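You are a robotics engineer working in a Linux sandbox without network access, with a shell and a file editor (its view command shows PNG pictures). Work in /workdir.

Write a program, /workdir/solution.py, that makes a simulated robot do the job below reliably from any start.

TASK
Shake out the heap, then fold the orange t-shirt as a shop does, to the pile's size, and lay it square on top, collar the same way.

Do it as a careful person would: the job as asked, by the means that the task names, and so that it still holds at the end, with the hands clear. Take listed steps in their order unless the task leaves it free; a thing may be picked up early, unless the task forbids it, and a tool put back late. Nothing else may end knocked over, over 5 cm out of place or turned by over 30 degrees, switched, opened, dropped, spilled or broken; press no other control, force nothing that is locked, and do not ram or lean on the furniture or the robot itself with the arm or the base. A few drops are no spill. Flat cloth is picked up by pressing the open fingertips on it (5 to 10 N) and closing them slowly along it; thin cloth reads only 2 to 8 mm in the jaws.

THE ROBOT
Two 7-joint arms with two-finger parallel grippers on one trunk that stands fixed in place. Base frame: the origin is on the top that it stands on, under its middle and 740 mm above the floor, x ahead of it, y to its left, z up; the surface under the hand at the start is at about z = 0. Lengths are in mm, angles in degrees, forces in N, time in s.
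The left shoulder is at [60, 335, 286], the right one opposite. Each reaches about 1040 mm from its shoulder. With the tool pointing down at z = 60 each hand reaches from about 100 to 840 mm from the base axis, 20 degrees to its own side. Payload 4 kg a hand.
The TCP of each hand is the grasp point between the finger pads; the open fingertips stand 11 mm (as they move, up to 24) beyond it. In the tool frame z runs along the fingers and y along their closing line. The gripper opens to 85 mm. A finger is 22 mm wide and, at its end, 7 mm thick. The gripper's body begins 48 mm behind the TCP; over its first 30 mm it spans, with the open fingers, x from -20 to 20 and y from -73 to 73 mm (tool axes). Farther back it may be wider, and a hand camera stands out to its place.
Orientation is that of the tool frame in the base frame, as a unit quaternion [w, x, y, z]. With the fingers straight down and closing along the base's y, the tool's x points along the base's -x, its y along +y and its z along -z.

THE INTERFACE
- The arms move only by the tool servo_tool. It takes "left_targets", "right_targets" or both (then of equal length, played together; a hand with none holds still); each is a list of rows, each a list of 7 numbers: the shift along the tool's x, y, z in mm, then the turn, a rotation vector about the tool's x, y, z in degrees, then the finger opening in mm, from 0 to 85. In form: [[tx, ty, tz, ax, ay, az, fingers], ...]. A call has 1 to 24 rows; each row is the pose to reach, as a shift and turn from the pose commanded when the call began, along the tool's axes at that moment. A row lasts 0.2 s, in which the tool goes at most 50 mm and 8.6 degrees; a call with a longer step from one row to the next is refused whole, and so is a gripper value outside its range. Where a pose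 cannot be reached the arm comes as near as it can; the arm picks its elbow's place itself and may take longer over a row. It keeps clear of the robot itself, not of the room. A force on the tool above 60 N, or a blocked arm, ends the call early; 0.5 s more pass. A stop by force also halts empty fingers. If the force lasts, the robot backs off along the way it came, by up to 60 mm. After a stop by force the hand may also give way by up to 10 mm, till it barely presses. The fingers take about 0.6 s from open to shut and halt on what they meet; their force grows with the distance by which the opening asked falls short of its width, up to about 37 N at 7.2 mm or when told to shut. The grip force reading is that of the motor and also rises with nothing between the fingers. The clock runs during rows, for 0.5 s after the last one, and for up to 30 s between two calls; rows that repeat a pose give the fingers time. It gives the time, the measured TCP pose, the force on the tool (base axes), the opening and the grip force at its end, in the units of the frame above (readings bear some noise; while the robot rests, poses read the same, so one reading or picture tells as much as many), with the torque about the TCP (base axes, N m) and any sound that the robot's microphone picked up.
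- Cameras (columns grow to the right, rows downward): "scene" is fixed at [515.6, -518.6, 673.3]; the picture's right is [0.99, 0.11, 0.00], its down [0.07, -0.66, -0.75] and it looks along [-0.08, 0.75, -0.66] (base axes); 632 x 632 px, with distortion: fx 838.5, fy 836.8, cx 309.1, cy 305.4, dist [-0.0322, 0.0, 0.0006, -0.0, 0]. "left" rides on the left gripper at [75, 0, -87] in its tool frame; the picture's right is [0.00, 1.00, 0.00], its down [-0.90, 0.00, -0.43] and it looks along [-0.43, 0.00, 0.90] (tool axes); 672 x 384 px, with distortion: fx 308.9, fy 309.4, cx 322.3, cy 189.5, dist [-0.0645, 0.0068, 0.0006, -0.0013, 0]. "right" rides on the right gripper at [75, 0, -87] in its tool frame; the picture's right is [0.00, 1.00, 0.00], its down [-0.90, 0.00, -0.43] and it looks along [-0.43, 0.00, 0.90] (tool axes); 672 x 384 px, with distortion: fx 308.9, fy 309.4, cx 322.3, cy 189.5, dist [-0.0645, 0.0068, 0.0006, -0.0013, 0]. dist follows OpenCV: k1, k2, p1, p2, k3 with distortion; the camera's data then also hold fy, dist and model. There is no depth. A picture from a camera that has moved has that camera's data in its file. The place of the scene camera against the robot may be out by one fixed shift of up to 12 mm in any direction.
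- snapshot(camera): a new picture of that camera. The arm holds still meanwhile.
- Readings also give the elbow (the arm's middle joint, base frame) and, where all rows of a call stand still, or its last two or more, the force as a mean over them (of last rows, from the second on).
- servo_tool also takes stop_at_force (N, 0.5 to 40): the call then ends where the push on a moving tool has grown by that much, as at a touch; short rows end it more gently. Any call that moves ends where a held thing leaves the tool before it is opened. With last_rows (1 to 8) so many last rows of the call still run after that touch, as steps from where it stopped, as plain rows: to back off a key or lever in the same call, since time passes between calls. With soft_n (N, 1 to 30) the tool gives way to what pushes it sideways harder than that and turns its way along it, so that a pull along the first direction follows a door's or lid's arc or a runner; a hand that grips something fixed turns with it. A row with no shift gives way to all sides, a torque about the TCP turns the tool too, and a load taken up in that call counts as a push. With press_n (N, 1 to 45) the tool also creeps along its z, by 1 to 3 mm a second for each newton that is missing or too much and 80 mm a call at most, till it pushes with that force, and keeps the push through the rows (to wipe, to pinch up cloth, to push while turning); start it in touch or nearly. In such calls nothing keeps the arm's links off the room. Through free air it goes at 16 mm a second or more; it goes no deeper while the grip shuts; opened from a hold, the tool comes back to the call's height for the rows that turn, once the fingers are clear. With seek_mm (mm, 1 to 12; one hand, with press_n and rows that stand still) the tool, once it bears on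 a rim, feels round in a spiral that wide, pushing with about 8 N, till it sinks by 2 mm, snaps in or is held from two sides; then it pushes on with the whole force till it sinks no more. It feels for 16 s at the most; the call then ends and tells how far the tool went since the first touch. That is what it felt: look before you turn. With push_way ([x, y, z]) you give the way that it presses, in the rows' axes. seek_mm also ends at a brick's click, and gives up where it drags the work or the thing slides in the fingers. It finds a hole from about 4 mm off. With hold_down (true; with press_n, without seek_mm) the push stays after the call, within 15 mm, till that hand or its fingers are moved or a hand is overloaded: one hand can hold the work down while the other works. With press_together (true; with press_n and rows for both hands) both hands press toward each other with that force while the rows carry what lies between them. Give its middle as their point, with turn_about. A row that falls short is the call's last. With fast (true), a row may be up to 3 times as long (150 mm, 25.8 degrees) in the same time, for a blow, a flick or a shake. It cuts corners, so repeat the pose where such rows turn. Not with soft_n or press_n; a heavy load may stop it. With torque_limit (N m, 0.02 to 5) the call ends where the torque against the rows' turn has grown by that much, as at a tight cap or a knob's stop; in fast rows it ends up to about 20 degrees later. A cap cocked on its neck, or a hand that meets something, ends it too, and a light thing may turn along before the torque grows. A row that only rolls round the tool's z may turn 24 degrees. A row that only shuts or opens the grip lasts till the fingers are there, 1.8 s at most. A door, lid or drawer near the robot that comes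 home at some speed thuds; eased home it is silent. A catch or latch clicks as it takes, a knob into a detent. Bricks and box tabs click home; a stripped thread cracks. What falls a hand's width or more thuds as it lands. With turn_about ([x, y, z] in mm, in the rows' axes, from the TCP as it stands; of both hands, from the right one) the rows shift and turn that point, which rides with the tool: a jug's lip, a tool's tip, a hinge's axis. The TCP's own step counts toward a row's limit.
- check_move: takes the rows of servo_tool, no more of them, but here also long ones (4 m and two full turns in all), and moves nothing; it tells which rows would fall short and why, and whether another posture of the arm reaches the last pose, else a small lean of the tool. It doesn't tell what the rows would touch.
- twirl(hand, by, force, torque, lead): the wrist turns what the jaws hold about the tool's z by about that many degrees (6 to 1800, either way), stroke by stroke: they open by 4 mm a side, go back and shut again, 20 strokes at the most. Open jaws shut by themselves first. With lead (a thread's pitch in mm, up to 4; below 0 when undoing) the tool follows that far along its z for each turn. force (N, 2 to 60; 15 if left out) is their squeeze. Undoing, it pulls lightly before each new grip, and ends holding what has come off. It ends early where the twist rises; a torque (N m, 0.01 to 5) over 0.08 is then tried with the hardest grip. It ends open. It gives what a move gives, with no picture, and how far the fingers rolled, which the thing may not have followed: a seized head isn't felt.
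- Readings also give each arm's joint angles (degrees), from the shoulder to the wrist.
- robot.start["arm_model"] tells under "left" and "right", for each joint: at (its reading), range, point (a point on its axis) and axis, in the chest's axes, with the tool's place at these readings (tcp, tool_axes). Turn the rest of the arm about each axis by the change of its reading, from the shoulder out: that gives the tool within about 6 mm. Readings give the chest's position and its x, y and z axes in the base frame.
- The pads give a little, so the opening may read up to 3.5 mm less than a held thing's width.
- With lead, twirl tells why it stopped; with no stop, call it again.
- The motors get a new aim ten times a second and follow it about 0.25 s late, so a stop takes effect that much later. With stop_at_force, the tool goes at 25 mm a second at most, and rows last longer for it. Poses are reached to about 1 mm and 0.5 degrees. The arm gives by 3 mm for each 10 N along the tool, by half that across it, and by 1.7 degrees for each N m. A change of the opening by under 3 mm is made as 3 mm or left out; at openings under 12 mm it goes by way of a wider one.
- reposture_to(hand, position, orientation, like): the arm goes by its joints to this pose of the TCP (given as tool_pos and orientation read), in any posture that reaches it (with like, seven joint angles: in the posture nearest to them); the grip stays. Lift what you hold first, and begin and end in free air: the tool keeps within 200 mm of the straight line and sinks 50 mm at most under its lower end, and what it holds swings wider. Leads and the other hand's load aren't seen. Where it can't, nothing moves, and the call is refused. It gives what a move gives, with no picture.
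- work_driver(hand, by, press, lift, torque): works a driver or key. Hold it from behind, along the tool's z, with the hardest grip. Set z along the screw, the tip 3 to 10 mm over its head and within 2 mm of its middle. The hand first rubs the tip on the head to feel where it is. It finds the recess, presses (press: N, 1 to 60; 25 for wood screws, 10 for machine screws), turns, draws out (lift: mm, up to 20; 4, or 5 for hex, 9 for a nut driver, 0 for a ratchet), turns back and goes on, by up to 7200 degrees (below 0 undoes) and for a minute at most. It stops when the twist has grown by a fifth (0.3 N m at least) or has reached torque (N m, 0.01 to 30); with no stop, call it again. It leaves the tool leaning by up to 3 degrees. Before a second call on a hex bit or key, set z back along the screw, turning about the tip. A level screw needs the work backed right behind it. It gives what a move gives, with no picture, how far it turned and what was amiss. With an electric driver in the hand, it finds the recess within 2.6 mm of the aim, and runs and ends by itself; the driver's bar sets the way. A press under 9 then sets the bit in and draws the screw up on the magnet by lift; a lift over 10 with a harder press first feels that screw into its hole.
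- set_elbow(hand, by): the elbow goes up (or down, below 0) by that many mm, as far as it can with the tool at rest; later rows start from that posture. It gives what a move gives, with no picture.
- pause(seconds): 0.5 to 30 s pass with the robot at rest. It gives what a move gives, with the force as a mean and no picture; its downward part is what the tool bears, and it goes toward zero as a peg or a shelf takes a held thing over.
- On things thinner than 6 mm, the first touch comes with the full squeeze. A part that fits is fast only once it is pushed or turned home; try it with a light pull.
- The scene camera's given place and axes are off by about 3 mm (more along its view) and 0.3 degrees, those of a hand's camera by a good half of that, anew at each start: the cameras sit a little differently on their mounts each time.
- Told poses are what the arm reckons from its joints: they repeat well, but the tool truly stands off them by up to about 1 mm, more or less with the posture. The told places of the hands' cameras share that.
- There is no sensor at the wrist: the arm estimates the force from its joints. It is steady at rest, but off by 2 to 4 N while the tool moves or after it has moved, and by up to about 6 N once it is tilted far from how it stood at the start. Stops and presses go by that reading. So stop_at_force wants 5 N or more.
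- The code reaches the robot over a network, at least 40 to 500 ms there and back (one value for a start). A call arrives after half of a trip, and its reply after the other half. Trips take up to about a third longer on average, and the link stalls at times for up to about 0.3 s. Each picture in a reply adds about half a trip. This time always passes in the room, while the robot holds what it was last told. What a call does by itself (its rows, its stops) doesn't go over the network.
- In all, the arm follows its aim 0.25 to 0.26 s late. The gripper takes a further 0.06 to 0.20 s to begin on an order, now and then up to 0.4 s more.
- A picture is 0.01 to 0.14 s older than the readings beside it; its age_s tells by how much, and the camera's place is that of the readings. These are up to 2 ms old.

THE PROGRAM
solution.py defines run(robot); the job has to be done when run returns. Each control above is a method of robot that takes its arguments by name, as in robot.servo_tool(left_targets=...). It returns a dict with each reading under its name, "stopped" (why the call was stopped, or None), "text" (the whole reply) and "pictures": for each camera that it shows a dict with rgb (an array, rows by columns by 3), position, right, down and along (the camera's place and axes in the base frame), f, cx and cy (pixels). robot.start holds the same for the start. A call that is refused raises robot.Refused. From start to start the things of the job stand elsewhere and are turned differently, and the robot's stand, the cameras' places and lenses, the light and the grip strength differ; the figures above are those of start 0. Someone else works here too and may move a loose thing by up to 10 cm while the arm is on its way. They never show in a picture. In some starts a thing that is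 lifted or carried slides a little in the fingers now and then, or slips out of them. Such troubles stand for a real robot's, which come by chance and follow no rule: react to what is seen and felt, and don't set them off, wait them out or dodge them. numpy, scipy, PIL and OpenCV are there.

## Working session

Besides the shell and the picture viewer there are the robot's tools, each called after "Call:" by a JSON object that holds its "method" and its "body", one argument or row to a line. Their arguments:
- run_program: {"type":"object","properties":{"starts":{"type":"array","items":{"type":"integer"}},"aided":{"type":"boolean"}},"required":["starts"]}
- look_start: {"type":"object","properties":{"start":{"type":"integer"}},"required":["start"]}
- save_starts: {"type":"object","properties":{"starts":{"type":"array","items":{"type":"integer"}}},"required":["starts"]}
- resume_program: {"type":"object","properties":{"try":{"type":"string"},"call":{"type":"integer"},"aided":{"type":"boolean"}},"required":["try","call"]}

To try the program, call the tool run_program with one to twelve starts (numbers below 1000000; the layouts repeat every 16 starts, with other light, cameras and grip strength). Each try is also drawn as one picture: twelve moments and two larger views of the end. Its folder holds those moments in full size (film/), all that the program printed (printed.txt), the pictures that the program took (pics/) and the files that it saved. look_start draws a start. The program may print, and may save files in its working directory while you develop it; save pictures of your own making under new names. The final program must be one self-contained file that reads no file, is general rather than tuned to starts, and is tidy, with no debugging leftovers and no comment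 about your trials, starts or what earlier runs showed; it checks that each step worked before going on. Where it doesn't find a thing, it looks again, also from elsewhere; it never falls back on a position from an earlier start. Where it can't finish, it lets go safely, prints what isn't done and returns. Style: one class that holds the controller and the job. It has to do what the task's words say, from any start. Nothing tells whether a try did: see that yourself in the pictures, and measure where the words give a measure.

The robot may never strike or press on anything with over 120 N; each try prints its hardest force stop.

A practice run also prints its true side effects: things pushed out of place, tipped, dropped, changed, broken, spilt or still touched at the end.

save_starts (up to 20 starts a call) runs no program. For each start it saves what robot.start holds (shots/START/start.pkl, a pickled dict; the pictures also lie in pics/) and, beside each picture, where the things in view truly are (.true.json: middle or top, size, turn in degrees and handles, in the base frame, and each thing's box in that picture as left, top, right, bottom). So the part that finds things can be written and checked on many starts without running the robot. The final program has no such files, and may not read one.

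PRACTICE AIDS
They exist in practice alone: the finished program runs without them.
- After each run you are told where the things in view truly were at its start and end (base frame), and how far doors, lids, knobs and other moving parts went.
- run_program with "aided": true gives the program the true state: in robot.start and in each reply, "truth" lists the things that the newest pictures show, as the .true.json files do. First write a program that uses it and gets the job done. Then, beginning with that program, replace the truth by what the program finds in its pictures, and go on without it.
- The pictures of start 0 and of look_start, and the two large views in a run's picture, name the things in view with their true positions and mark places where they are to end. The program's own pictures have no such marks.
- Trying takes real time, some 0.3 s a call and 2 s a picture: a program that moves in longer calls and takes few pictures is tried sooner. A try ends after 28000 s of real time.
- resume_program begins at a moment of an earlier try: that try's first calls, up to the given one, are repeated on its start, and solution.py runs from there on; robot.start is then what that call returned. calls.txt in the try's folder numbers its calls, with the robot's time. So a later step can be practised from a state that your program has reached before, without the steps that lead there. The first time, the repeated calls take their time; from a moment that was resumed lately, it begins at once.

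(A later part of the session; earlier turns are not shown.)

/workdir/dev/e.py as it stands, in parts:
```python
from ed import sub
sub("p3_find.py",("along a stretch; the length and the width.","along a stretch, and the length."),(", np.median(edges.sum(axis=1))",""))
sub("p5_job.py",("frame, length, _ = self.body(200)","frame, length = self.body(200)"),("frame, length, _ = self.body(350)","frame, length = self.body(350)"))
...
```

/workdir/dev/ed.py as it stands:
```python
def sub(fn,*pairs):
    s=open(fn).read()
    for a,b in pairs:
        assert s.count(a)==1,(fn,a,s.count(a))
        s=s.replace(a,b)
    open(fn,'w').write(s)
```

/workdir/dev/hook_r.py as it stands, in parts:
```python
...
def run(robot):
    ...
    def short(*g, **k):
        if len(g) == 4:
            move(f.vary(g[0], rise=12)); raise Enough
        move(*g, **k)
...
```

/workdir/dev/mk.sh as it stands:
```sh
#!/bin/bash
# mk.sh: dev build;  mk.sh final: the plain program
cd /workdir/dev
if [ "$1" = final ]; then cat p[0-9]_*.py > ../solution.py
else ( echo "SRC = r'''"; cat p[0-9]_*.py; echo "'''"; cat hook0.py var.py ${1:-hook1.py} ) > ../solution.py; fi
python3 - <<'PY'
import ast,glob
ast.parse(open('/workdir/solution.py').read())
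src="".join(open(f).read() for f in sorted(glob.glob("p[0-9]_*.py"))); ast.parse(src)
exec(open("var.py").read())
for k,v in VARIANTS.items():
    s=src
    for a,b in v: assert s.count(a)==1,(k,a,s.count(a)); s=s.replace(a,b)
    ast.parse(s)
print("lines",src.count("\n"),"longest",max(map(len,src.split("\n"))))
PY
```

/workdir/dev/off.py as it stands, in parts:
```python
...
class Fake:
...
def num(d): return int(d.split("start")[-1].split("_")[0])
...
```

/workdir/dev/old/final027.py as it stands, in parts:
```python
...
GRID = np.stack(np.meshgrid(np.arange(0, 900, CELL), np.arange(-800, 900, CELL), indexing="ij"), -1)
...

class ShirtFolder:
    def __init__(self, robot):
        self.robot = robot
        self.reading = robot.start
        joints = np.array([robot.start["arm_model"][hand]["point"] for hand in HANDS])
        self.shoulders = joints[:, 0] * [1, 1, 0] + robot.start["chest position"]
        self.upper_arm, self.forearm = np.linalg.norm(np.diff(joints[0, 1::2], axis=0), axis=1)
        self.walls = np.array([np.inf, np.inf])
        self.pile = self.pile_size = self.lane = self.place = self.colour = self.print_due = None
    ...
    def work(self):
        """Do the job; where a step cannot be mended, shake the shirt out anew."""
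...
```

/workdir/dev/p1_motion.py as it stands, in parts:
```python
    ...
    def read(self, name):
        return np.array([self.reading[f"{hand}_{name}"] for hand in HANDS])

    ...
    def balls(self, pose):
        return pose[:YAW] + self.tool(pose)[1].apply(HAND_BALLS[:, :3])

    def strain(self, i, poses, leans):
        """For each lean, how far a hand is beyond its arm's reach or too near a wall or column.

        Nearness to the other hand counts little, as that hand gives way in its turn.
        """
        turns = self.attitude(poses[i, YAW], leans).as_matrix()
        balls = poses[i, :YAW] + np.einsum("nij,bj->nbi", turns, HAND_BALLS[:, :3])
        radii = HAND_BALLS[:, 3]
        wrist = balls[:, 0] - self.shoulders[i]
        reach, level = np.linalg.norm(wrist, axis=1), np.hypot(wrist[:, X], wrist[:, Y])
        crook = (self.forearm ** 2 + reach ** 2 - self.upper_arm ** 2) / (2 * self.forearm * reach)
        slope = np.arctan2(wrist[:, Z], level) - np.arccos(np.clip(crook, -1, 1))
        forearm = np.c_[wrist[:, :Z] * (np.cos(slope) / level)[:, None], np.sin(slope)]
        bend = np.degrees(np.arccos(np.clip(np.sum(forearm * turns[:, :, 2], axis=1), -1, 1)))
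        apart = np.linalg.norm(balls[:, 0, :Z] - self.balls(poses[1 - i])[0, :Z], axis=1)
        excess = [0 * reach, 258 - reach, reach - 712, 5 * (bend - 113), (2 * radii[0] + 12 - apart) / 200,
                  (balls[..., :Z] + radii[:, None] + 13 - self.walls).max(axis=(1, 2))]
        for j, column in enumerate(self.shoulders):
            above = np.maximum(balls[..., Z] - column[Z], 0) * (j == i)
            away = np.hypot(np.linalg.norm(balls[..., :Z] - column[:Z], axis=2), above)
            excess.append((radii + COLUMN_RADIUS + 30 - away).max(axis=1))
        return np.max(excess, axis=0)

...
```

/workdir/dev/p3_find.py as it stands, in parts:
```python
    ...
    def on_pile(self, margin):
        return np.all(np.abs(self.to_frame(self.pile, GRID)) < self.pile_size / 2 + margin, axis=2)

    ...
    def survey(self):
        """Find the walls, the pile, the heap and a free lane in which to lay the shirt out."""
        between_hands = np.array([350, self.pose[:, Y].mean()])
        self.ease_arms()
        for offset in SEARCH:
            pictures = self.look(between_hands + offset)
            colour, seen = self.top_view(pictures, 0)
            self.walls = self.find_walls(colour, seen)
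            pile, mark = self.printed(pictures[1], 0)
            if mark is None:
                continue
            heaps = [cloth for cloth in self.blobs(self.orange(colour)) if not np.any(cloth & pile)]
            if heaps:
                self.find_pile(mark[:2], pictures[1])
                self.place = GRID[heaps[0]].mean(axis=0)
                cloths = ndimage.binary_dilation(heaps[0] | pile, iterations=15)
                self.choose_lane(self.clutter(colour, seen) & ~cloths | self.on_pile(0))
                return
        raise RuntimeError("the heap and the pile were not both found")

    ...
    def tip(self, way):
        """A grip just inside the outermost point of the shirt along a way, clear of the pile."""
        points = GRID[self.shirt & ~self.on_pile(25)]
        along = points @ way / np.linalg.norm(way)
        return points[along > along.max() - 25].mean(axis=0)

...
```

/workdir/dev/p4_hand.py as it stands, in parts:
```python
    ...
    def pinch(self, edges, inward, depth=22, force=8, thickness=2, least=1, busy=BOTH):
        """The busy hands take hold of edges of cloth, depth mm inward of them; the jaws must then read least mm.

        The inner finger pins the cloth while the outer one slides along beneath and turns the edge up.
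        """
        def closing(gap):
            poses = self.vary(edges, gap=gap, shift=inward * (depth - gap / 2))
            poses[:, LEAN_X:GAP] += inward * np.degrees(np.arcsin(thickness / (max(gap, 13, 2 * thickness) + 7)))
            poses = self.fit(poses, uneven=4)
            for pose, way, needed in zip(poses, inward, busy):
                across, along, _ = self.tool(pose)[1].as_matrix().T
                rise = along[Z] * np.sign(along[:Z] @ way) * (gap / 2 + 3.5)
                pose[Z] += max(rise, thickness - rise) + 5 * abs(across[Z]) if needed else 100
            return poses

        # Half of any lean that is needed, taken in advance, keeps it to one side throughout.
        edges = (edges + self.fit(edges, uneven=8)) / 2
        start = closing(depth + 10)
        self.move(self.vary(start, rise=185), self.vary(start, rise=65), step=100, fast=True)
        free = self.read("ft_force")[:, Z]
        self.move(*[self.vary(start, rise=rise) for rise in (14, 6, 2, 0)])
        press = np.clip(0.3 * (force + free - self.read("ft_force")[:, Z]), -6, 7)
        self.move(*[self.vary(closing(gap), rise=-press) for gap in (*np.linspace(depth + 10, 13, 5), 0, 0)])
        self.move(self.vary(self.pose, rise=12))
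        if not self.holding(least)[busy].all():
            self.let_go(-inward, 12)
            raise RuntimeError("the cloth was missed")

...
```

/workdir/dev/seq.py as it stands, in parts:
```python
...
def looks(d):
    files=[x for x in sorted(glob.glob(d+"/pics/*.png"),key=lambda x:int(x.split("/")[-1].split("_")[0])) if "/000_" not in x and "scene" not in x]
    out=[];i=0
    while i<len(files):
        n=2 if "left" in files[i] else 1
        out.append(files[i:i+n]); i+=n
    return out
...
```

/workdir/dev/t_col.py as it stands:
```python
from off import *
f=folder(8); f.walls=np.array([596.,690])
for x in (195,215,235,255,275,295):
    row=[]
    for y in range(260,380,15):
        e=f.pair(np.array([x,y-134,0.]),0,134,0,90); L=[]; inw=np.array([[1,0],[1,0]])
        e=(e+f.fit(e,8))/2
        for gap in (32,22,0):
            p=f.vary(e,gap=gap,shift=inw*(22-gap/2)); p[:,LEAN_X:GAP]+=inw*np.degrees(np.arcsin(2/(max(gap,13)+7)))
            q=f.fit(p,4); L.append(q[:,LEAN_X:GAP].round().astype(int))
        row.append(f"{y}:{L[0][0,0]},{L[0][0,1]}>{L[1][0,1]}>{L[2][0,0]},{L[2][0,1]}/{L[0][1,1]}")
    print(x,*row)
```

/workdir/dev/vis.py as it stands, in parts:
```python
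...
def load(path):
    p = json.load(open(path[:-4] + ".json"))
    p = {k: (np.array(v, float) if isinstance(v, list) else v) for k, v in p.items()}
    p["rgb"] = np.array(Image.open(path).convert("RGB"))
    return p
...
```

```bash
cd /workdir/runs; grep -v snap 029*/log.txt | cut -c1-330 | head -52; grep -v '^#' 029*/log.txt | tail -22 | cut -c1-200; grep -c STOP 029*/log.txt
```

```text
probe 200 270
#1 [4s t=80.3] servo pinch/short n=6 | 205,258,91 F0,-1,0 w32.4 E225,224,658 J34,28,-29,139,36,48,-6 | 205,2,90 F0,-1,0 w32.0 E192,-197,663 J47,27,-26,125,27,27,-4 
#2 [6s t=81.6] servo pinch/short n=1 | 205,259,52 F-1,-2,0 w32.4 E255,180,628 J39,36,-24,141,45,41,-15 | 205,2,51 F1,-1,-1 w32.0 E199,-159,644 J52,32,-19,127,33,19,-9 
#3 [9s t=85.5] servo hover/short n=7 | 419,365,462 F0,1,0 w85.1 E121,339,702 J-3,8,14,70,-12,104,104 | 421,60,461 F0,-1,0 w84.9 E251,-231,648 J29,31,-35,41,12,104,35 
probe 200 300
#4 [12s t=88.9] servo pinch/short n=6 | 206,316,88 F2,2,2 w32.0 E203,543,619 J-55,38,-2,142,-33,45,176 | 205,34,90 F-1,-1,-1 w32.0 E209,-164,643 J50,32,-29,115,29,39,-7 
#5 [14s t=90.9] servo pinch/short n=1 | 207,316,49 F2,3,3 w32.0 E207,597,576 J-60,46,-10,142,-33,34,176 | 206,34,51 F0,-1,0 w32.0 E216,-135,625 J53,37,-24,117,33,32,-11 
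#6 [17s t=94.7] servo hover/short n=7 | 420,364,461 F0,1,2 w85.1 E115,389,699 J-42,12,-38,69,-3,103,94 | 420,61,461 F0,-1,-1 w85.1 E250,-231,648 J29,31,-35,41,12,103,35 
#7 [19s t=97.7] repos _run_code/hover/ease_arms n=0 | 420,364,461 F1,1,1 w85.1 E118,350,702 J-14,8,0,70,-10,104,102 | 420,60,461 F0,-1,-1 w85.1 E250,-231,648 J29,31,-35,41,12,103,35 
probe 200 322
#8 [23s t=101.6] servo pinch/short n=6 | 206,338,88 F3,1,2 w32.0 E173,542,631 J-61,35,-5,142,-30,43,175 | 206,56,90 F0,-1,-1 w32.4 E214,-153,635 J51,34,-29,111,30,41,-8 
#9 [24s t=102.9] servo pinch/short n=1 | 206,338,49 F2,3,2 w32.0 E181,598,587 J-65,44,-11,142,-29,34,174 | 206,56,52 F0,-1,0 w32.4 E220,-125,617 J53,38,-26,113,33,35,-12 
#10 [28s t=106.2] servo hover/short n=7 | 420,364,461 F0,1,1 w85.1 E113,407,696 J-51,14,-51,69,0,103,91 | 421,60,461 F0,-1,0 w85.1 E248,-229,649 J30,31,-32,41,11,103,36 
#11 [31s t=109.7] repos _run_code/hover/ease_arms n=0 | 420,363,461 F0,1,1 w85.1 E120,350,702 J-14,9,0,70,-10,104,101 | 421,60,461 F0,-1,0 w85.1 E247,-229,649 J30,31,-32,41,11,103,36 
probe 225 312
#12 [34s t=112.8] servo pinch/short n=6 | 230,327,88 F2,3,2 w31.5 E188,530,633 J-56,34,-6,142,-36,42,175 | 230,46,91 F0,-2,0 w32.4 E214,-160,638 J49,34,-26,111,27,40,-2 
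#13 [35s t=114.0] servo pinch/short n=1 | 231,327,49 F2,3,2 w31.5 E202,583,591 J-60,44,-12,142,-36,32,176 | 230,46,52 F0,-1,-1 w32.4 E223,-133,620 J52,38,-22,113,30,34,-5 
#14 [39s t=118.0] servo hover/short n=7 | 420,364,461 F0,0,1 w85.1 E114,386,699 J-41,11,-36,69,-4,103,95 | 421,61,461 F0,-2,0 w84.9 E246,-230,650 J30,30,-32,42,10,103,36 
#15 [42s t=121.0] repos _run_code/hover/ease_arms n=0 | 420,364,460 F1,1,1 w85.1 E119,352,702 J-16,9,-2,70,-10,104,101 | 421,61,461 F0,-1,0 w84.9 E246,-230,650 J30,30,-32,42,10,103,36 
probe 250 320
#16 [46s t=124.0] servo pinch/short n=6 | 255,334,89 F1,2,2 w32.0 E208,468,655 J-42,29,2,141,-40,42,171 | 254,54,90 F1,-2,0 w32.0 E226,-158,633 J48,35,-25,108,26,41,2 
#17 [47s t=125.4] servo pinch/short n=1 | 255,334,51 F1,2,3 w32.0 E223,526,620 J-49,38,-8,142,-42,31,174 | 255,54,52 F0,-1,0 w32.0 E235,-133,614 J50,39,-22,110,29,35,-1 
#18 [50s t=128.4] servo hover/short n=7 | 420,364,461 F0,1,1 w85.1 E117,370,701 J-31,10,-22,69,-6,104,98 | 421,60,461 F-1,-1,-1 w85.1 E246,-229,650 J30,31,-31,41,10,103,36 
#19 [52s t=130.6] repos _run_code/hover/ease_arms n=0 | 420,364,460 F-1,0,1 w85.1 E120,351,702 J-15,9,-1,70,-10,104,101 | 420,60,461 F-1,-1,-1 w85.1 E246,-229,650 J30,31,-31,41,10,103,36 
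probe 215 380
#20 [56s t=133.9] servo pinch/short n=6 | 220,392,90 F1,2,2 w32.4 E177,472,664 J-49,26,8,140,-31,43,176 | 220,114,90 F0,-2,0 w32.0 E216,-116,613 J55,39,-26,99,27,47,-4 
#21 [58s t=135.1] servo pinch/short n=1 | 220,391,51 F1,1,1 w32.4 E181,532,634 J-58,34,-4,142,-32,32,175 | 220,114,51 F0,0,0 w32.0 E222,-95,595 J57,43,-24,101,29,42,-7 
#22 [61s t=138.1] servo hover/short n=7 | 420,363,461 F1,1,1 w84.9 E114,388,699 J-43,11,-38,69,-3,103,95 | 420,60,461 F0,-1,-1 w85.1 E246,-230,650 J30,31,-32,41,10,103,36 
#23 [64s t=141.0] repos _run_code/hover/ease_arms n=0 | 420,364,461 F1,1,0 w84.9 E119,352,702 J-16,9,-2,70,-10,104,102 | 420,60,461 F0,-1,-1 w85.1 E246,-230,650 J30,31,-32,41,11,103,36 
#24 [66s t=142.7] servo find_shirt/look/hover n=3 | 420,364,461 F1,1,0 w84.9 E119,352,702 J-16,9,-2,70,-10,104,102 | 420,60,461 F0,-1,-1 w85.1 E246,-230,650 J30,31,-32,41,11,103,36 
hem [ 217.   199.  -177.3] 147.16657229140046 False 103076 0
#27 [74s t=148.2] servo spread/spread_by_hem/pinch n=6 | 216,346,88 F1,4,2 w31.5 E172,532,638 J-60,33,-3,142,-33,43,175 | 228,70,91 F0,0,0 w32.0 E222,-147,629 J50,36,-28,107,28,42,-1 
#28 [80s t=150.4] servo spread/spread_by_hem/pinch n=5 | 216,345,26 F3,3,11 w32.0 E169,627,563 J-69,49,-17,141,-27,26,170 | 228,71,26 F0,0,1 w32.0 E233,-105,597 J54,43,-22,110,33,33,-6 
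#29 [93s t=152.6] servo spread/spread_by_hem/pinch n=7 | 218,346,27 F2,2,4 w23.2 E155,635,559 J-72,50,-19,141,-25,25,169 | 231,71,26 F0,-1,1 w22.1 E231,-104,597 J54,43,-22,109,34,33,-6 STOP stopped in row 3 (left hand): the arm was blocked (upper arm on something outside); the commanded pose is now the measured one
Interrupted: stopped in row 3 (left hand): the arm was blocked (upper arm on something outside); the commanded pose is now the measured one
#30 [104s t=154.2] servo attempt/put_down/put_down n=1 | 218,346,27 F3,2,6 w2.3 E155,635,559 J-72,50,-19,141,-25,26,169 | 231,71,27 F1,0,2 w1.6 E230,-104,597 J54,42,-22,109,34,33,-6 
#31 [119s t=156.4] servo attempt/put_down/put_down n=4 | 218,346,76 F1,2,2 w30.4 E115,594,609 J-77,40,-26,141,-18,34,157 | 231,71,75 F-2,0,-2 w29.7 E223,-137,622 J51,37,-26,108,30,40,-3 
#32 [123s t=159.4] servo find_shirt/look/hover n=7 | 420,366,459 F0,1,0 w85.1 E116,433,690 J-57,17,-63,68,5,103,87 | 420,60,460 F0,-2,-1 w85.1 E249,-230,649 J30,31,-34,41,11,103,36 
#33 [127s t=163.4] repos shake_out/find_shirt/look/hover/ease_arms n=0 | 420,365,461 F1,1,1 w85.1 E120,351,702 J-14,9,0,70,-10,104,102 | 420,60,460 F0,-2,-2 w85.1 E249,-230,648 J30,31,-33,41,11,103,36 
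hem [ 214.   201.  -178.4] 145.0551619212498 False 103532 0
#36 [135s t=169.1] servo spread/spread_by_hem/pinch n=6 | 215,345,88 F2,4,3 w32.0 E179,527,638 J-58,33,-2,142,-32,44,175 | 224,72,89 F0,0,0 w32.0 E218,-144,629 J51,36,-27,107,27,42,-2 
#37 [143s t=171.0] servo spread/spread_by_hem/pinch n=5 | 215,345,26 F1,4,11 w32.4 E169,626,564 J-69,49,-17,142,-27,26,171 | 224,72,25 F0,-2,2 w32.0 E227,-101,597 J55,43,-21,110,32,33,-7 
#38 [160s t=173.5] servo spread/spread_by_hem/pinch n=7 | 223,345,27 F1,3,2 w4.4 E152,635,561 J-72,50,-23,142,-22,24,165 | 230,73,26 F-1,-1,1 w3.7 E219,-98,599 J57,42,-19,110,34,32,-9 STOP stopped in row 6 (left hand): the arm was blocked (upper arm on something outside); the commanded pose is now the measured one
Interrupted: stopped in row 6 (left hand): the arm was blocked (upper arm on something outside); the commanded pose is now the measured one
#39 [169s t=174.7] servo attempt/put_down/put_down n=1 | 223,345,28 F1,3,2 w4.4 E152,635,561 J-72,50,-23,142,-22,24,165 | 230,73,26 F-1,0,1 w3.7 E219,-98,599 J57,42,-19,110,34,32,-9 
#40 [186s t=177.8] servo attempt/put_down/put_down n=4 | 223,344,77 F2,2,2 w30.4 E105,598,607 J-79,41,-32,141,-14,32,152 | 229,73,76 F-2,0,-1 w30.4 E213,-131,624 J54,37,-24,108,30,40,-5 
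#41 [188s t=180.9] servo find_shirt/look/hover n=7 | 420,364,461 F1,1,0 w84.9 E115,436,690 J-58,17,-65,68,6,103,86 | 420,62,460 F0,0,-1 w85.1 E248,-224,647 J31,31,-31,40,11,104,36 
#42 [193s t=185.0] repos shake_out/find_shirt/look/hover/ease_arms n=0 | 420,364,461 F0,1,1 w84.9 E121,352,702 J-15,9,-1,69,-10,104,101 | 420,62,460 F0,-1,-1 w85.1 E247,-224,647 J31,31,-31,40,11,104,36 
hem [ 219.   201.  -178.1] 147.08500943332058 False 102784 0
tip (array([229. ,  86.8]), -138.62732629889194)
#45 [199s t=189.7] servo spread_by_tip/spread_by_tip/pinch n=6 | 383,370,189 F0,0,0 w32.0 E131,348,700 J-10,10,-5,120,4,48,92 | 231,90,90 F-1,-1,0 w31.5 E240,-144,618 J47,38,-32,104,30,44,36 
#46 [206s t=191.7] servo spread_by_tip/spread_by_tip/pinch n=5 | 384,370,124 F0,0,2 w32.0 E186,355,687 J-9,18,-4,126,6,34,90 | 231,90,26 F0,-1,2 w31.5 E250,-105,587 J51,45,-26,106,36,35,31 
probe 200 270
probe 200 300
probe 200 322
probe 225 312
probe 250 320
probe 215 380
hem [ 217.   199.  -177.3] 147.16657229140046 False 103076 0
Interrupted: stopped in row 3 (left hand): the arm was blocked (upper arm on something outside); the commanded pose is now the measured one
hem [ 214.   201.  -178.4] 145.0551619212498 False 103532 0
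Interrupted: stopped in row 6 (left hand): the arm was blocked (upper arm on something outside); the commanded pose is now the measured one
hem [ 219.   201.  -178.1] 147.08500943332058 False 102784 0
tip (array([229. ,  86.8]), -138.62732629889194)
hem None 0 False 52252 0
Interrupted: left hand out of reach, approached as far as the arm can
Starting over: it did not come to lie open
3
```

```bash
cd /workdir/runs; grep -v snap 029*/log.txt | cut -c1-400 | tail -n +53
```

```text
#47 [227s t=194.6] servo spread_by_tip/spread_by_tip/pinch n=7 | 395,380,123 F0,0,-1 w0.0 E188,354,686 J-8,18,-3,126,8,31,88 | 242,100,26 F-1,-2,5 w2.8 E242,-102,589 J53,44,-24,107,38,32,29 
#48 [236s t=195.8] servo spread_by_tip/spread_by_tip/pinch n=1 | 395,379,136 F0,-1,0 w0.0 E176,353,690 J-8,16,-4,125,8,34,89 | 243,100,36 F0,-1,-1 w2.8 E241,-109,594 J52,43,-25,106,37,34,30 
#49 [264s t=199.7] servo spread_by_tip/spread_by_tip/shake_and_lay n=13 | 380,463,324 F1,1,0 w0.0 E95,349,705 J-20,5,3,98,0,77,113 | 296,209,493 F-1,-2,0 w2.8 E194,-129,630 J58,36,-35,28,27,105,57 
#50 [280s t=202.3] servo spread_by_tip/spread_by_tip/shake_and_lay n=6 | 380,463,325 F0,0,0 w0.0 E95,348,705 J-20,5,3,98,0,77,113 | 297,207,518 F1,-1,-1 w2.8 E192,-142,639 J56,34,-35,27,25,104,58 
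#51 [327s t=208.5] servo spread_by_tip/spread_by_tip/shake_and_lay n=24 | 380,463,325 F0,1,0 w0.0 E95,348,705 J-20,5,3,98,0,77,113 | 495,212,56 F0,-1,0 w2.8 E349,-58,426 J44,71,-29,35,28,78,71 
#52 [340s t=209.8] servo spread_by_tip/spread_by_tip/shake_and_lay n=1 | 380,463,325 F0,1,0 w0.0 E95,348,705 J-20,5,3,98,0,77,113 | 506,213,40 F0,0,-1 w2.8 E353,-54,409 J44,73,-29,32,28,79,72 
#53 [362s t=212.7] servo spread_by_tip/shake_and_lay/let_go n=7 | 418,462,390 F1,0,0 w26.0 E121,356,701 J-18,9,2,81,0,90,111 | 537,213,103 F0,-1,-1 w25.5 E329,-60,464 J46,65,-25,39,35,73,66 
#54 [368s t=214.9] servo find_shirt/look/hover n=6 | 420,365,461 F0,1,1 w85.1 E120,351,702 J-14,9,-1,70,-10,104,101 | 420,62,461 F0,-1,0 w85.1 E243,-224,650 J32,31,-30,41,10,104,36 
hem None 0 False 52252 0
#57 [378s t=220.0] servo spread/spread_by_ends/pinch n=7 | 144,304,231 F1,-3,1 w32.0 E220,264,669 J24,25,-22,124,10,88,51 | 531,186,214 F1,-2,0 w32.0 E402,-236,513 J17,58,-67,65,54,62,116  STOP left hand out of reach, approached as far as the arm can: row 5 (row 5: the arm would meet the robot's body; short by 23.0 mm and 4.0 degrees)
Interrupted: left hand out of reach, approached as far as the arm can
#58 [379s t=221.2] servo attempt/put_down/put_down n=1 | 145,303,231 F1,-3,0 w32.0 E219,265,670 J24,24,-22,124,10,88,51 | 531,186,214 F1,-2,0 w32.0 E401,-236,513 J17,58,-67,65,54,62,116 
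#59 [380s t=223.2] servo attempt/put_down/put_down n=4 | 144,304,281 F1,-3,0 w29.2 E177,287,688 J23,18,-23,120,8,98,54 | 530,185,263 F-2,-1,-1 w29.2 E391,-233,527 J18,56,-70,59,52,68,118 
#60 [384s t=226.0] servo find_shirt/look/hover n=7 | 419,370,463 F2,0,1 w85.1 E119,349,702 J-13,8,2,70,-10,104,103 | 419,64,461 F0,-1,0 w85.1 E202,-193,657 J46,28,5,42,-10,103,46 
#61 [386s t=228.8] repos shake_out/find_shirt/look/hover/ease_arms n=0 | 419,369,463 F2,0,1 w85.1 E119,349,702 J-13,8,2,70,-10,104,103 | 420,66,460 F0,-1,0 w85.1 E250,-223,646 J31,32,-33,40,12,104,35 
Starting over: it did not come to lie open
#64 [392s t=232.1] servo put_down/put_down n=1 | 419,370,463 F2,0,1 w85.1 E119,349,702 J-13,8,2,70,-10,104,103 | 420,66,460 F0,-1,0 w85.1 E250,-223,646 J31,32,-33,40,12,104,35 
#65 [395s t=234.0] servo put_down/put_down n=4 | 417,371,525 F1,1,0 w30.4 E122,350,702 J-13,9,2,57,-11,113,101 | 419,62,523 F1,0,0 w29.7 E241,-221,650 J33,31,-32,29,12,110,36 
```

View /workdir/runs/029_start216/film.png

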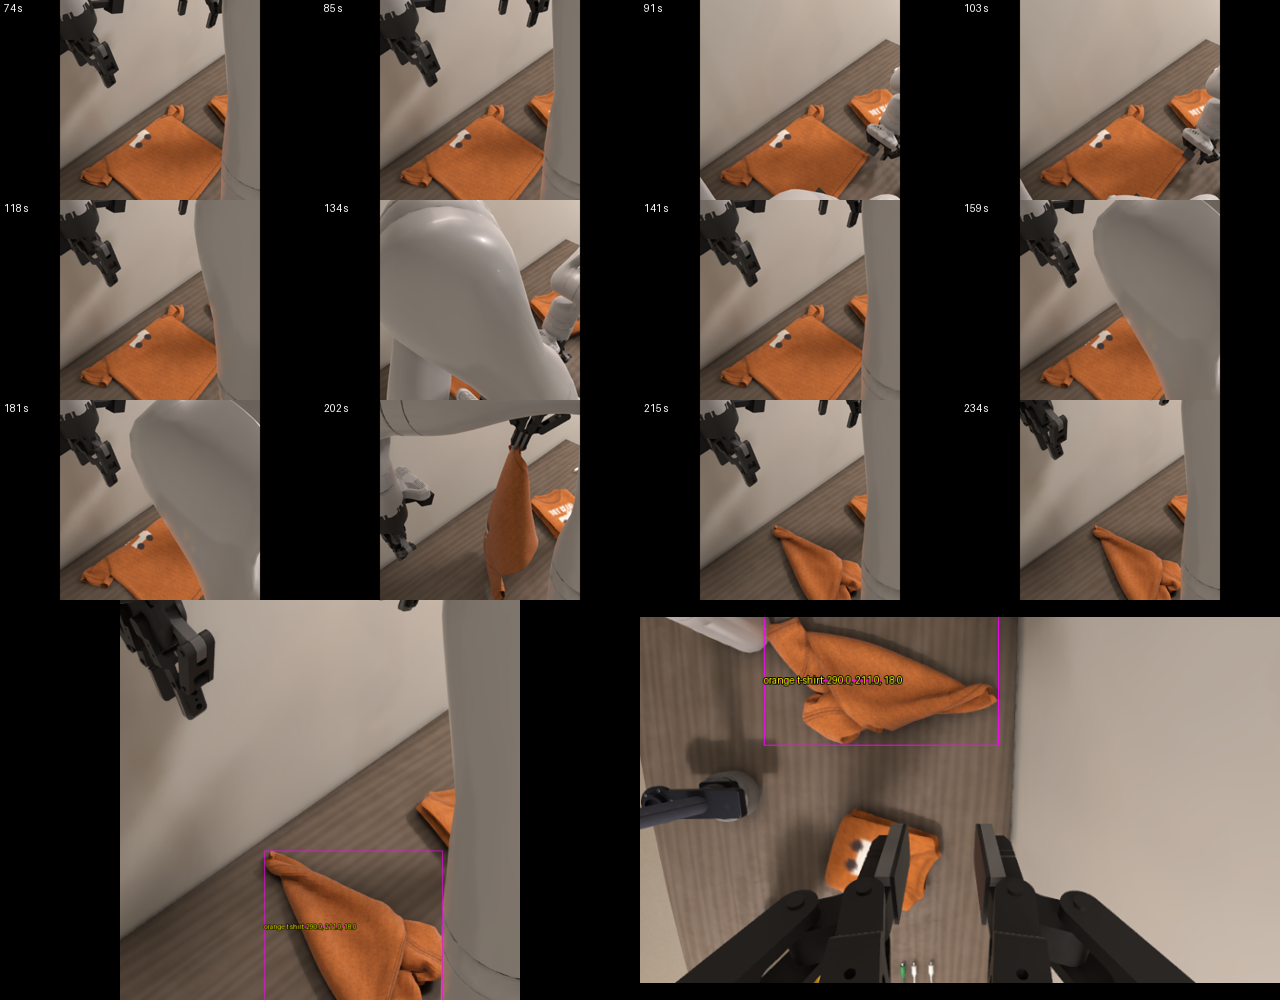

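```bash
cd /workdir/dev; cat > a.py <<'EOF'
from ed import sub
sub("p1_motion.py",('''                  (balls[..., :Z] + radii[:, None] + 13 - self.walls).max(axis=(1, 2))]
''','''                  (balls[..., :Z] + radii[:, None] + 13 - self.walls).max(axis=(1, 2)),
                  (elbow_room[:, :Z] - self.walls).max(axis=1)]
'''),('''        apart = np.linalg''','''        elbow_room = self.shoulders[i] + 1.6 * (wrist - self.forearm * forearm) + 70
        apart = np.linalg'''))
sub("p4_hand.py",('''along a way, clear of the pile."""
        points = GRID[self.shirt & ~self.on_pile(25)]
''','''along a way, clear of the pile and the columns."""
        points = GRID[self.shirt & ~self.on_pile(25)]
        points = points[np.linalg.norm(points[:, None] - self.shoulders[:, :Z], axis=2).min(axis=1) > 160]
''')) if "def tip" in open("p4_hand.py").read() else sub("p3_find.py",('''along a way, clear of the pile."""
        points = GRID[self.shirt & ~self.on_pile(25)]
''','''along a way, clear of the pile and the columns."""
        points = GRID[self.shirt & ~self.on_pile(25)]
        points = points[np.linalg.norm(points[:, None] - self.shoulders[:, :Z], axis=2).min(axis=1) > 160]
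'''))
EOF
python a.py; python t_col.py
cat > t_same.py <<'EOF'
"""compare the commanded paths of two versions on the pictures of plain runs"""
from seq import *
old={}; exec(open(sys.argv[1]).read(),old)
class Dry(Fake):
    def __init__(s,d): Fake.__init__(s,num(d)); s.pics=sum(looks(d),[])
    def snapshot(s,camera): return {"pictures":{camera:load(s.pics.pop(0))}}
    def reposture_to(s,**k): return s.start
    def servo_tool(s,left_targets,right_targets,**k): return dict(s.start,left_width=max(7,left_targets[-1][6]),right_width=max(7,right_targets[-1][6]))
def paths(C,d):
    out=[]
    class L(C):
        def play(s,path,**k): out.append(("/".join(sys._getframe(j).f_code.co_name for j in (3,2)),path)); super().play(path,**k)
    try: L(Dry(d)).work()
    except IndexError: pass
    return out
def one(d):
    A,B=paths(old["ShirtFolder"],d),paths(ShirtFolder,d); r=[]
    for (n,a),(m,b) in zip(A,B):
        e=np.abs(a-b).max(axis=(0,1)) if a.shape==b.shape else np.abs(a[-1]-b[-1]).max(axis=0)
        if e.max()>2.5: r.append(f"{n}:{e[:3].max():.0f}mm,{e[3:6].max():.0f}d")
    return num(d),len(A),len(B),*r
from multiprocessing import Pool
for r in Pool(4).map(one,[d for d in sorted(glob.glob(f"/workdir/runs/{sys.argv[2]}*")) if len(looks(d))<20]): print(*r)
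EOF
python t_same.py old/final027.py 027
```

```text
195 260:0,26>27>4,27/3 275:0,29>29>4,30/5 290:0,32>32>3,32/8 305:0,35>35>3,35/11 320:0,38>38>3,38/13 335:0,41>41>3,41/15 350:0,44>44>3,44/18 365:-9,-25>-25>-6,-25/0
215 260:1,24>25>5,25/1 275:1,27>27>5,28/4 290:1,30>30>4,30/6 305:1,33>33>4,33/9 320:1,36>36>4,36/11 335:1,39>39>4,39/14 350:-6,-27>-27>-3,-27/0 365:-5,-25>-25>-3,-24/0
235 260:2,22>22>5,22/0 275:0,23>23>3,23/0 290:0,26>26>3,26/3 305:0,29>29>3,29/5 320:0,32>32>3,32/8 335:-3,-29>-29>-1,-28/0 350:-3,-26>-26>0,-27/0 365:-2,-25>-25>1,-25/0
255 260:2,18>19>5,19/0 275:2,21>21>4,20/0 290:1,23>23>4,23/0 305:-1,23>23>2,23/0 320:-1,-30>-30>2,-30/0 335:0,-29>-29>3,-29/0 350:1,-27>-27>4,-27/0 365:2,-25>-25>5,-25/0
275 260:2,14>14>5,14/0 275:2,16>17>5,17/0 290:2,19>18>4,18/0 305:2,22>21>4,21/0 320:0,22>22>3,22/0 335:2,-26>-26>4,-25/0 350:2,-23>-23>4,-22/0 365:2,-20>-19>4,-19/0
295 260:2,7>8>5,8/0 275:2,10>10>5,11/0 290:2,13>13>5,13/0 305:1,13>16>5,16/0 320:1,16>17>4,17/0 335:1,-17>-18>3,-15/0 350:1,-14>-15>4,-15/0 365:2,-14>-14>5,-14/0
203 57 57 pinch/move:4mm,11d pinch/move:4mm,11d pinch/move:4mm,11d
204 58 58 turn_flaps/move:2mm,3d pinch/move:0mm,3d pinch/move:0mm,3d pinch/move:0mm,3d
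205 64 64
206 57 57 shake_and_lay/move:0mm,3d
207 57 57 pinch/move:3mm,7d pinch/move:3mm,7d pinch/move:3mm,7d shake_and_lay/move:0mm,3d
208 64 64 shake_and_lay/move:0mm,4d
209 57 57
210 64 64 turn_flaps/move:2mm,4d
215 57 57 pinch/move:1mm,3d pinch/move:1mm,4d pinch/move:1mm,4d pinch/move:0mm,4d spread_by_ends/move:0mm,4d
217 64 64
218 65 64 turn_flaps/move:42mm,0d turn_flaps/move:340mm,91d hover/move:381mm,45d pinch/move:65mm,0d pinch/move:12mm,5d pinch/move:12mm,0d pinch/move:386mm,90d turn_collar/move:65mm,9d let_go/move:354mm,45d hover/move:280mm,45d hover/move:259mm,10d hover/move:380mm,90d pinch/move:65mm,0d pinch/move:27mm,13d pinch/move:12mm,0d pinch/move:189mm,7d carry_to_pile/move:392mm,17d carry_to_pile/move:131mm,4d carry_to_pile/move:65mm,0d let_go/move:315mm,107d
```

```bash
cd /workdir/dev; sed -i 's/self.fit(edges, uneven=8)/self.fit(edges, uneven=4)/' p4_hand.py; sed -i 's/f.fit(e,8)/f.fit(e,4)/' t_col.py; python t_col.py; sed -i 's/r.append(f"{n}:{e\[:3\].max():.0f}mm,{e\[3:6\].max():.0f}d")/r.append(f"{n}:{a[-1,:,4:6].round().astype(int).tolist()}>{b[-1,:,4:6].round().astype(int).tolist()}".replace(" ",""))/; s/return num(d),len(A),len(B),\*r/return num(d),len(A),len(B),*r[:3]/' t_same.py; python t_same.py old/final027.py 027
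```

```text
195 260:0,26>25>1,25/3 275:-2,28>29>1,28/4 290:-3,30>30>0,30/6 305:-3,33>33>0,33/8 320:-4,35>35>-1,35/10 335:-11,-29>-29>-8,-29/0 350:-10,-27>-27>-7,-27/0 365:-9,-25>-25>-6,-25/0
215 260:1,24>24>3,24/1 275:-2,25>25>1,25/1 290:-5,24>24>0,27/0 305:-5,27>27>0,30/2 320:-5,30>29>-3,29/5 335:-7,-29>-29>-4,-29/0 350:-6,-27>-27>-3,-27/0 365:-5,-25>-25>-3,-24/0
235 260:2,22>22>5,22/0 275:0,23>23>3,23/0 290:-2,24>24>1,24/1 305:-3,25>25>-1,24/1 320:-4,-31>-31>-1,-31/0 335:-3,-29>-28>-1,-28/0 350:-3,-26>-26>0,-27/0 365:-2,-25>-25>1,-25/0
255 260:1,17>17>4,17/0 275:1,20>20>4,20/0 290:1,23>23>4,23/0 305:-1,23>23>2,23/0 320:-3,23>23>0,23/0 335:0,-29>-29>3,-29/0 350:1,-27>-27>4,-27/0 365:1,-24>-24>4,-24/0
275 260:1,12>12>4,12/0 275:1,15>15>4,15/0 290:1,18>18>3,16/0 305:1,21>21>3,19/0 320:0,22>22>3,22/0 335:0,-23>-23>3,-23/0 350:0,-20>-20>3,-20/0 365:1,-19>-19>3,-17/0
295 260:2,7>5>4,6/0 275:2,10>10>4,8/0 290:1,10>11>4,11/0 305:0,10>11>3,11/0 320:0,13>10>2,11/0 335:-1,-10>-11>2,-12/0 350:0,-11>-12>3,-12/0 365:1,-11>-9>3,-9/0
203 57 57 pinch/move:[[4,-3],[20,34]]>[[4,-3],[14,20]] pinch/move:[[4,-3],[20,34]]>[[4,-3],[14,20]] pinch/move:[[7,-4],[10,25]]>[[7,-4],[8,20]]
204 58 58 turn_flaps/move:[[0,0],[-5,6]]>[[0,0],[-5,6]] pinch/move:[[-8,-17],[-24,25]]>[[-8,-17],[-25,28]] pinch/move:[[-8,-17],[-24,25]]>[[-8,-17],[-25,28]]
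205 64 64
206 57 57 shake_and_lay/move:[[0,0],[0,0]]>[[0,0],[0,0]]
207 57 57 pinch/move:[[3,-2],[14,24]]>[[3,-2],[11,15]] pinch/move:[[3,-2],[14,24]]>[[3,-2],[11,15]] pinch/move:[[6,-4],[5,17]]>[[6,-4],[5,15]]
208 64 64 shake_and_lay/move:[[0,0],[0,0]]>[[0,0],[0,0]]
209 57 57
210 64 64 turn_flaps/move:[[0,0],[0,6]]>[[0,0],[0,6]]
215 57 57 pinch/move:[[4,-3],[12,21]]>[[4,-3],[14,18]] pinch/move:[[4,-3],[11,20]]>[[4,-3],[14,17]] pinch/move:[[6,-5],[9,22]]>[[6,-5],[12,18]]
217 64 64
218 65 64 turn_flaps/move:[[0,0],[0,0]]>[[0,0],[0,0]] turn_flaps/move:[[0,0],[0,0]]>[[0,-10],[0,10]] hover/move:[[0,-10],[0,10]]>[[-24,-31],[-9,17]]
```

```bash
cd /workdir/dev; sed -i 's/self.fit(edges, uneven=4)/self.fit(edges, uneven=8)/' p4_hand.py; sed -i 's/for x, y in .*/for x, y in ((195, 350), (195, 368), (215, 352), (235, 337), (255, 322)):/; s/move(f.vary(g\[0\], rise=12))/move(f.vary(g[0], rise=6), f.vary(g[0], rise=3), *[f.vary(g[0], rise=2, shift=[k, 0]) for k in range(9)])/' hook_r.py; bash mk.sh hook_r.py
```

```text
lines 842 longest 115
```

Call:
{"method": "resume_program", "body": {
  "try": "027_start216",
  "call": 28
}}

```text
start 216: the program ran to its end; ended at 428 s after 126 calls; force stops 0; side effects: none; picture: runs/030_start216/film.png
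truly, at the start (base frame, mm): orange t-shirt middle [470.0, 251.0, 32.0], its own corners (two of the hem, then the upper outer ends) [[393.0, 229.0, 1.0], [463.0, 253.0, 1.0], [540.0, 165.0, 1.0], [399.0, 314.0, 1.0]], the middle of its top edge [557.0, 247.0, 5.0], 20% lying open; yellow plug middle [336.0, 476.0, 6.0], turned -179.0 degrees; yellow plug middle [294.0, 476.0, 6.0], turned -1.0 degrees; blue plug middle [261.0, 476.0, 6.0], turned -179.0 degrees; yellow lead middle [315.0, 558.0, 3.0]; blue plug middle [219.0, 476.0, 6.0], turned -1.0 degrees; folded orange t-shirt middle [310.0, -152.0, 31.0], turned -110.0 degrees; blue lead middle [240.0, 558.0, 3.0]; folded orange t-shirt middle [319.0, -149.0, 10.0], turned -113.0 degrees
truly, at the end (base frame, mm): orange t-shirt middle [299.0, -147.0, 56.0], its own corners (two of the hem, then the upper outer ends) [[384.0, -151.0, 47.0], [372.0, -193.0, 56.0], [279.0, -131.0, 47.0], [320.0, -175.0, 69.0]], the middle of its top edge [414.0, -177.0, 45.0], 27% lying open; folded orange t-shirt middle [310.0, -152.0, 31.0], turned -110.0 degrees; folded orange t-shirt middle [319.0, -149.0, 10.0], turned -113.0 degrees
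```

```bash
cd /workdir/runs; grep -v 'snap\|hover' 030*/log.txt | cut -c1-330 | head -24; grep -v '^#' 030*/log.txt | tail -14 | cut -c1-200; grep STOP 030*/log.txt | cut -c1-330
```

```text
probe 195 350
#1 [4s t=80.0] servo pinch/short n=6 | 201,333,88 F0,-2,-1 w32.4 E270,171,614 J38,39,-23,142,42,54,-12 | 199,76,90 F0,-1,0 w32.0 E177,-174,659 J55,28,-18,126,26,11,-4 
#2 [19s t=84.3] servo pinch/short n=12 | 209,333,39 F0,-2,-1 w32.4 E294,119,565 J43,49,-16,142,51,45,-21 | 208,77,42 F0,-1,1 w32.0 E181,-123,632 J61,35,-8,127,29,1,-6 
probe 195 368
#5 [28s t=93.5] servo pinch/short n=6 | 204,378,93 F2,1,2 w31.5 E202,421,671 J-31,23,15,140,-24,44,157 | 200,102,91 F0,0,0 w31.5 E218,-124,617 J54,39,-30,102,30,46,-10 
#6 [32s t=96.9] servo pinch/short n=12 | 212,377,44 F2,1,2 w31.5 E227,494,636 J-43,34,-3,141,-22,30,152 | 208,102,41 F0,0,0 w31.5 E229,-96,592 J55,44,-26,104,34,39,-12 
probe 215 352
#9 [42s t=105.4] servo pinch/short n=6 | 223,363,92 F2,2,2 w31.5 E207,427,668 J-32,25,13,140,-30,44,162 | 219,86,90 F0,0,-1 w31.5 E231,-138,619 J50,38,-32,105,31,45,-8 
#10 [45s t=108.9] servo pinch/short n=12 | 231,363,43 F1,1,1 w31.5 E225,508,630 J-46,35,-7,140,-26,30,156 | 228,86,41 F-2,-1,0 w31.5 E247,-112,594 J51,43,-29,106,37,39,-12 
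probe 235 337
#13 [53s t=117.8] servo pinch/short n=6 | 241,349,91 F1,2,2 w31.5 E213,431,665 J-32,26,12,140,-35,44,166 | 240,71,90 F0,-1,-1 w32.0 E238,-151,623 J47,37,-31,106,31,44,-5 
#14 [65s t=121.3] servo pinch/short n=12 | 250,349,42 F2,2,1 w31.5 E216,530,621 J-51,37,-15,140,-28,26,155 | 248,72,42 F-1,-1,0 w31.5 E251,-122,598 J49,42,-27,107,35,38,-8 
probe 255 322
#17 [74s t=130.5] servo pinch/short n=5 | 261,334,90 F2,2,1 w32.0 E209,447,662 J-36,27,4,140,-40,42,167 | 260,56,90 F0,0,0 w32.4 E245,-164,625 J43,37,-31,107,31,43,-2 
#18 [87s t=133.9] servo pinch/short n=12 | 269,334,41 F1,2,1 w32.0 E213,550,611 J-54,40,-21,140,-30,24,156 | 268,56,41 F-1,-2,-1 w32.0 E260,-135,601 J46,42,-26,108,35,36,-5 
hem [ 217.   199.  -177.3] 147.16657229140046 False 103056 0
#24 [102s t=148.2] servo spread/spread_by_hem/pinch n=6 | 217,316,89 F0,-2,0 w32.4 E251,216,643 J32,32,-22,141,40,50,-5 | 230,66,91 F-1,0,0 w32.4 E227,-191,646 J42,32,-30,120,32,22,-2 
#25 [110s t=150.3] servo spread/spread_by_hem/pinch n=5 | 218,316,27 F0,-4,7 w32.4 E300,153,583 J37,45,-15,141,52,40,-17 | 230,66,27 F0,0,2 w32.4 E226,-129,616 J52,38,-16,122,38,10,-8 
#26 [137s t=154.7] servo spread/spread_by_hem/pinch n=7 | 231,317,27 F-3,-2,6 w4.4 E292,138,580 J41,46,-13,141,55,40,-22 | 244,67,28 F-1,-1,3 w1.6 E203,-118,620 J57,38,-10,123,40,7,-10 
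#27 [149s t=156.6] servo spread/spread_by_hem/pinch n=1 | 232,316,36 F-1,-2,-2 w2.3 E285,148,592 J40,44,-14,142,54,41,-20 | 244,66,38 F0,-1,0 w1.6 E205,-130,626 J55,36,-12,122,39,10,-10 
#28 [170s t=159.9] servo spread/spread/spread_by_hem n=8 | 380,343,275 F0,0,0 w2.3 E95,409,698 J-60,12,-68,107,12,69,78 | 381,85,276 F0,0,-1 w1.6 E260,-203,634 J34,35,-34,70,19,80,24 
#29 [183s t=162.3] servo spread/spread_by_hem/shake_and_lay n=7 | 300,342,494 F0,1,-1 w2.3 E23,240,695 J-72,-13,-48,78,-10,110,111 | 300,84,496 F0,0,-2 w1.6 E197,-192,659 J47,28,-34,38,19,114,21 
#30 [198s t=165.2] servo spread/spread_by_hem/shake_and_lay n=6 | 299,342,520 F0,0,0 w2.3 E26,246,697 J-73,-12,-48,72,-10,114,111 | 300,82,521 F-1,-1,0 w1.6 E192,-204,665 J46,26,-34,36,17,114,22 
#31 [245s t=172.2] servo spread/spread_by_hem/shake_and_lay n=24 | 486,342,74 F0,-1,0 w2.3 E299,480,598 J-31,43,-44,108,41,46,54 | 488,86,75 F-1,0,-1 w1.6 E354,-159,534 J31,54,-27,70,25,61,30 
hem [ 217.   199.  -177.3] 147.16657229140046 False 103056 0
hem None 0 False 129088 0
hem None 0 False 96164 1
hem [230.  231.  174.7] 151.64761785138597 False 106220 2
sleeves [-339.3 -334.2] [-6.4  2.1]
open [544.7 213.2  -0.7] 432.29656508574504 97
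flap [-69.4 -69.9] [148.  148.1]
flap [-70.7 -70.9] [87.9 88.1]
flap [-308.7 -314.6] [194.9 189.3]
flap [-204.9 -193.1] [92.2 85.7]
strip [547.8 212.2  -1.5] 437.0358925482257 0 [[81.0, 81.0], [91.0, 91.0], [91.0, 88.0], [82.0, 82.0], [70.0, 76.0]]
packet [454.9 211.3  -1.5] [223.9 195.8] [-92.9  -3.4] [424.8 219.9  12.3]
final 11.872871558750646 [ 3.8 -7.9] 0.4256040557652341
DONE
```

```bash
cd /workdir/dev; Z=1.4 python seq.py 030 216 5 "L"
```

```text
(no output)
```

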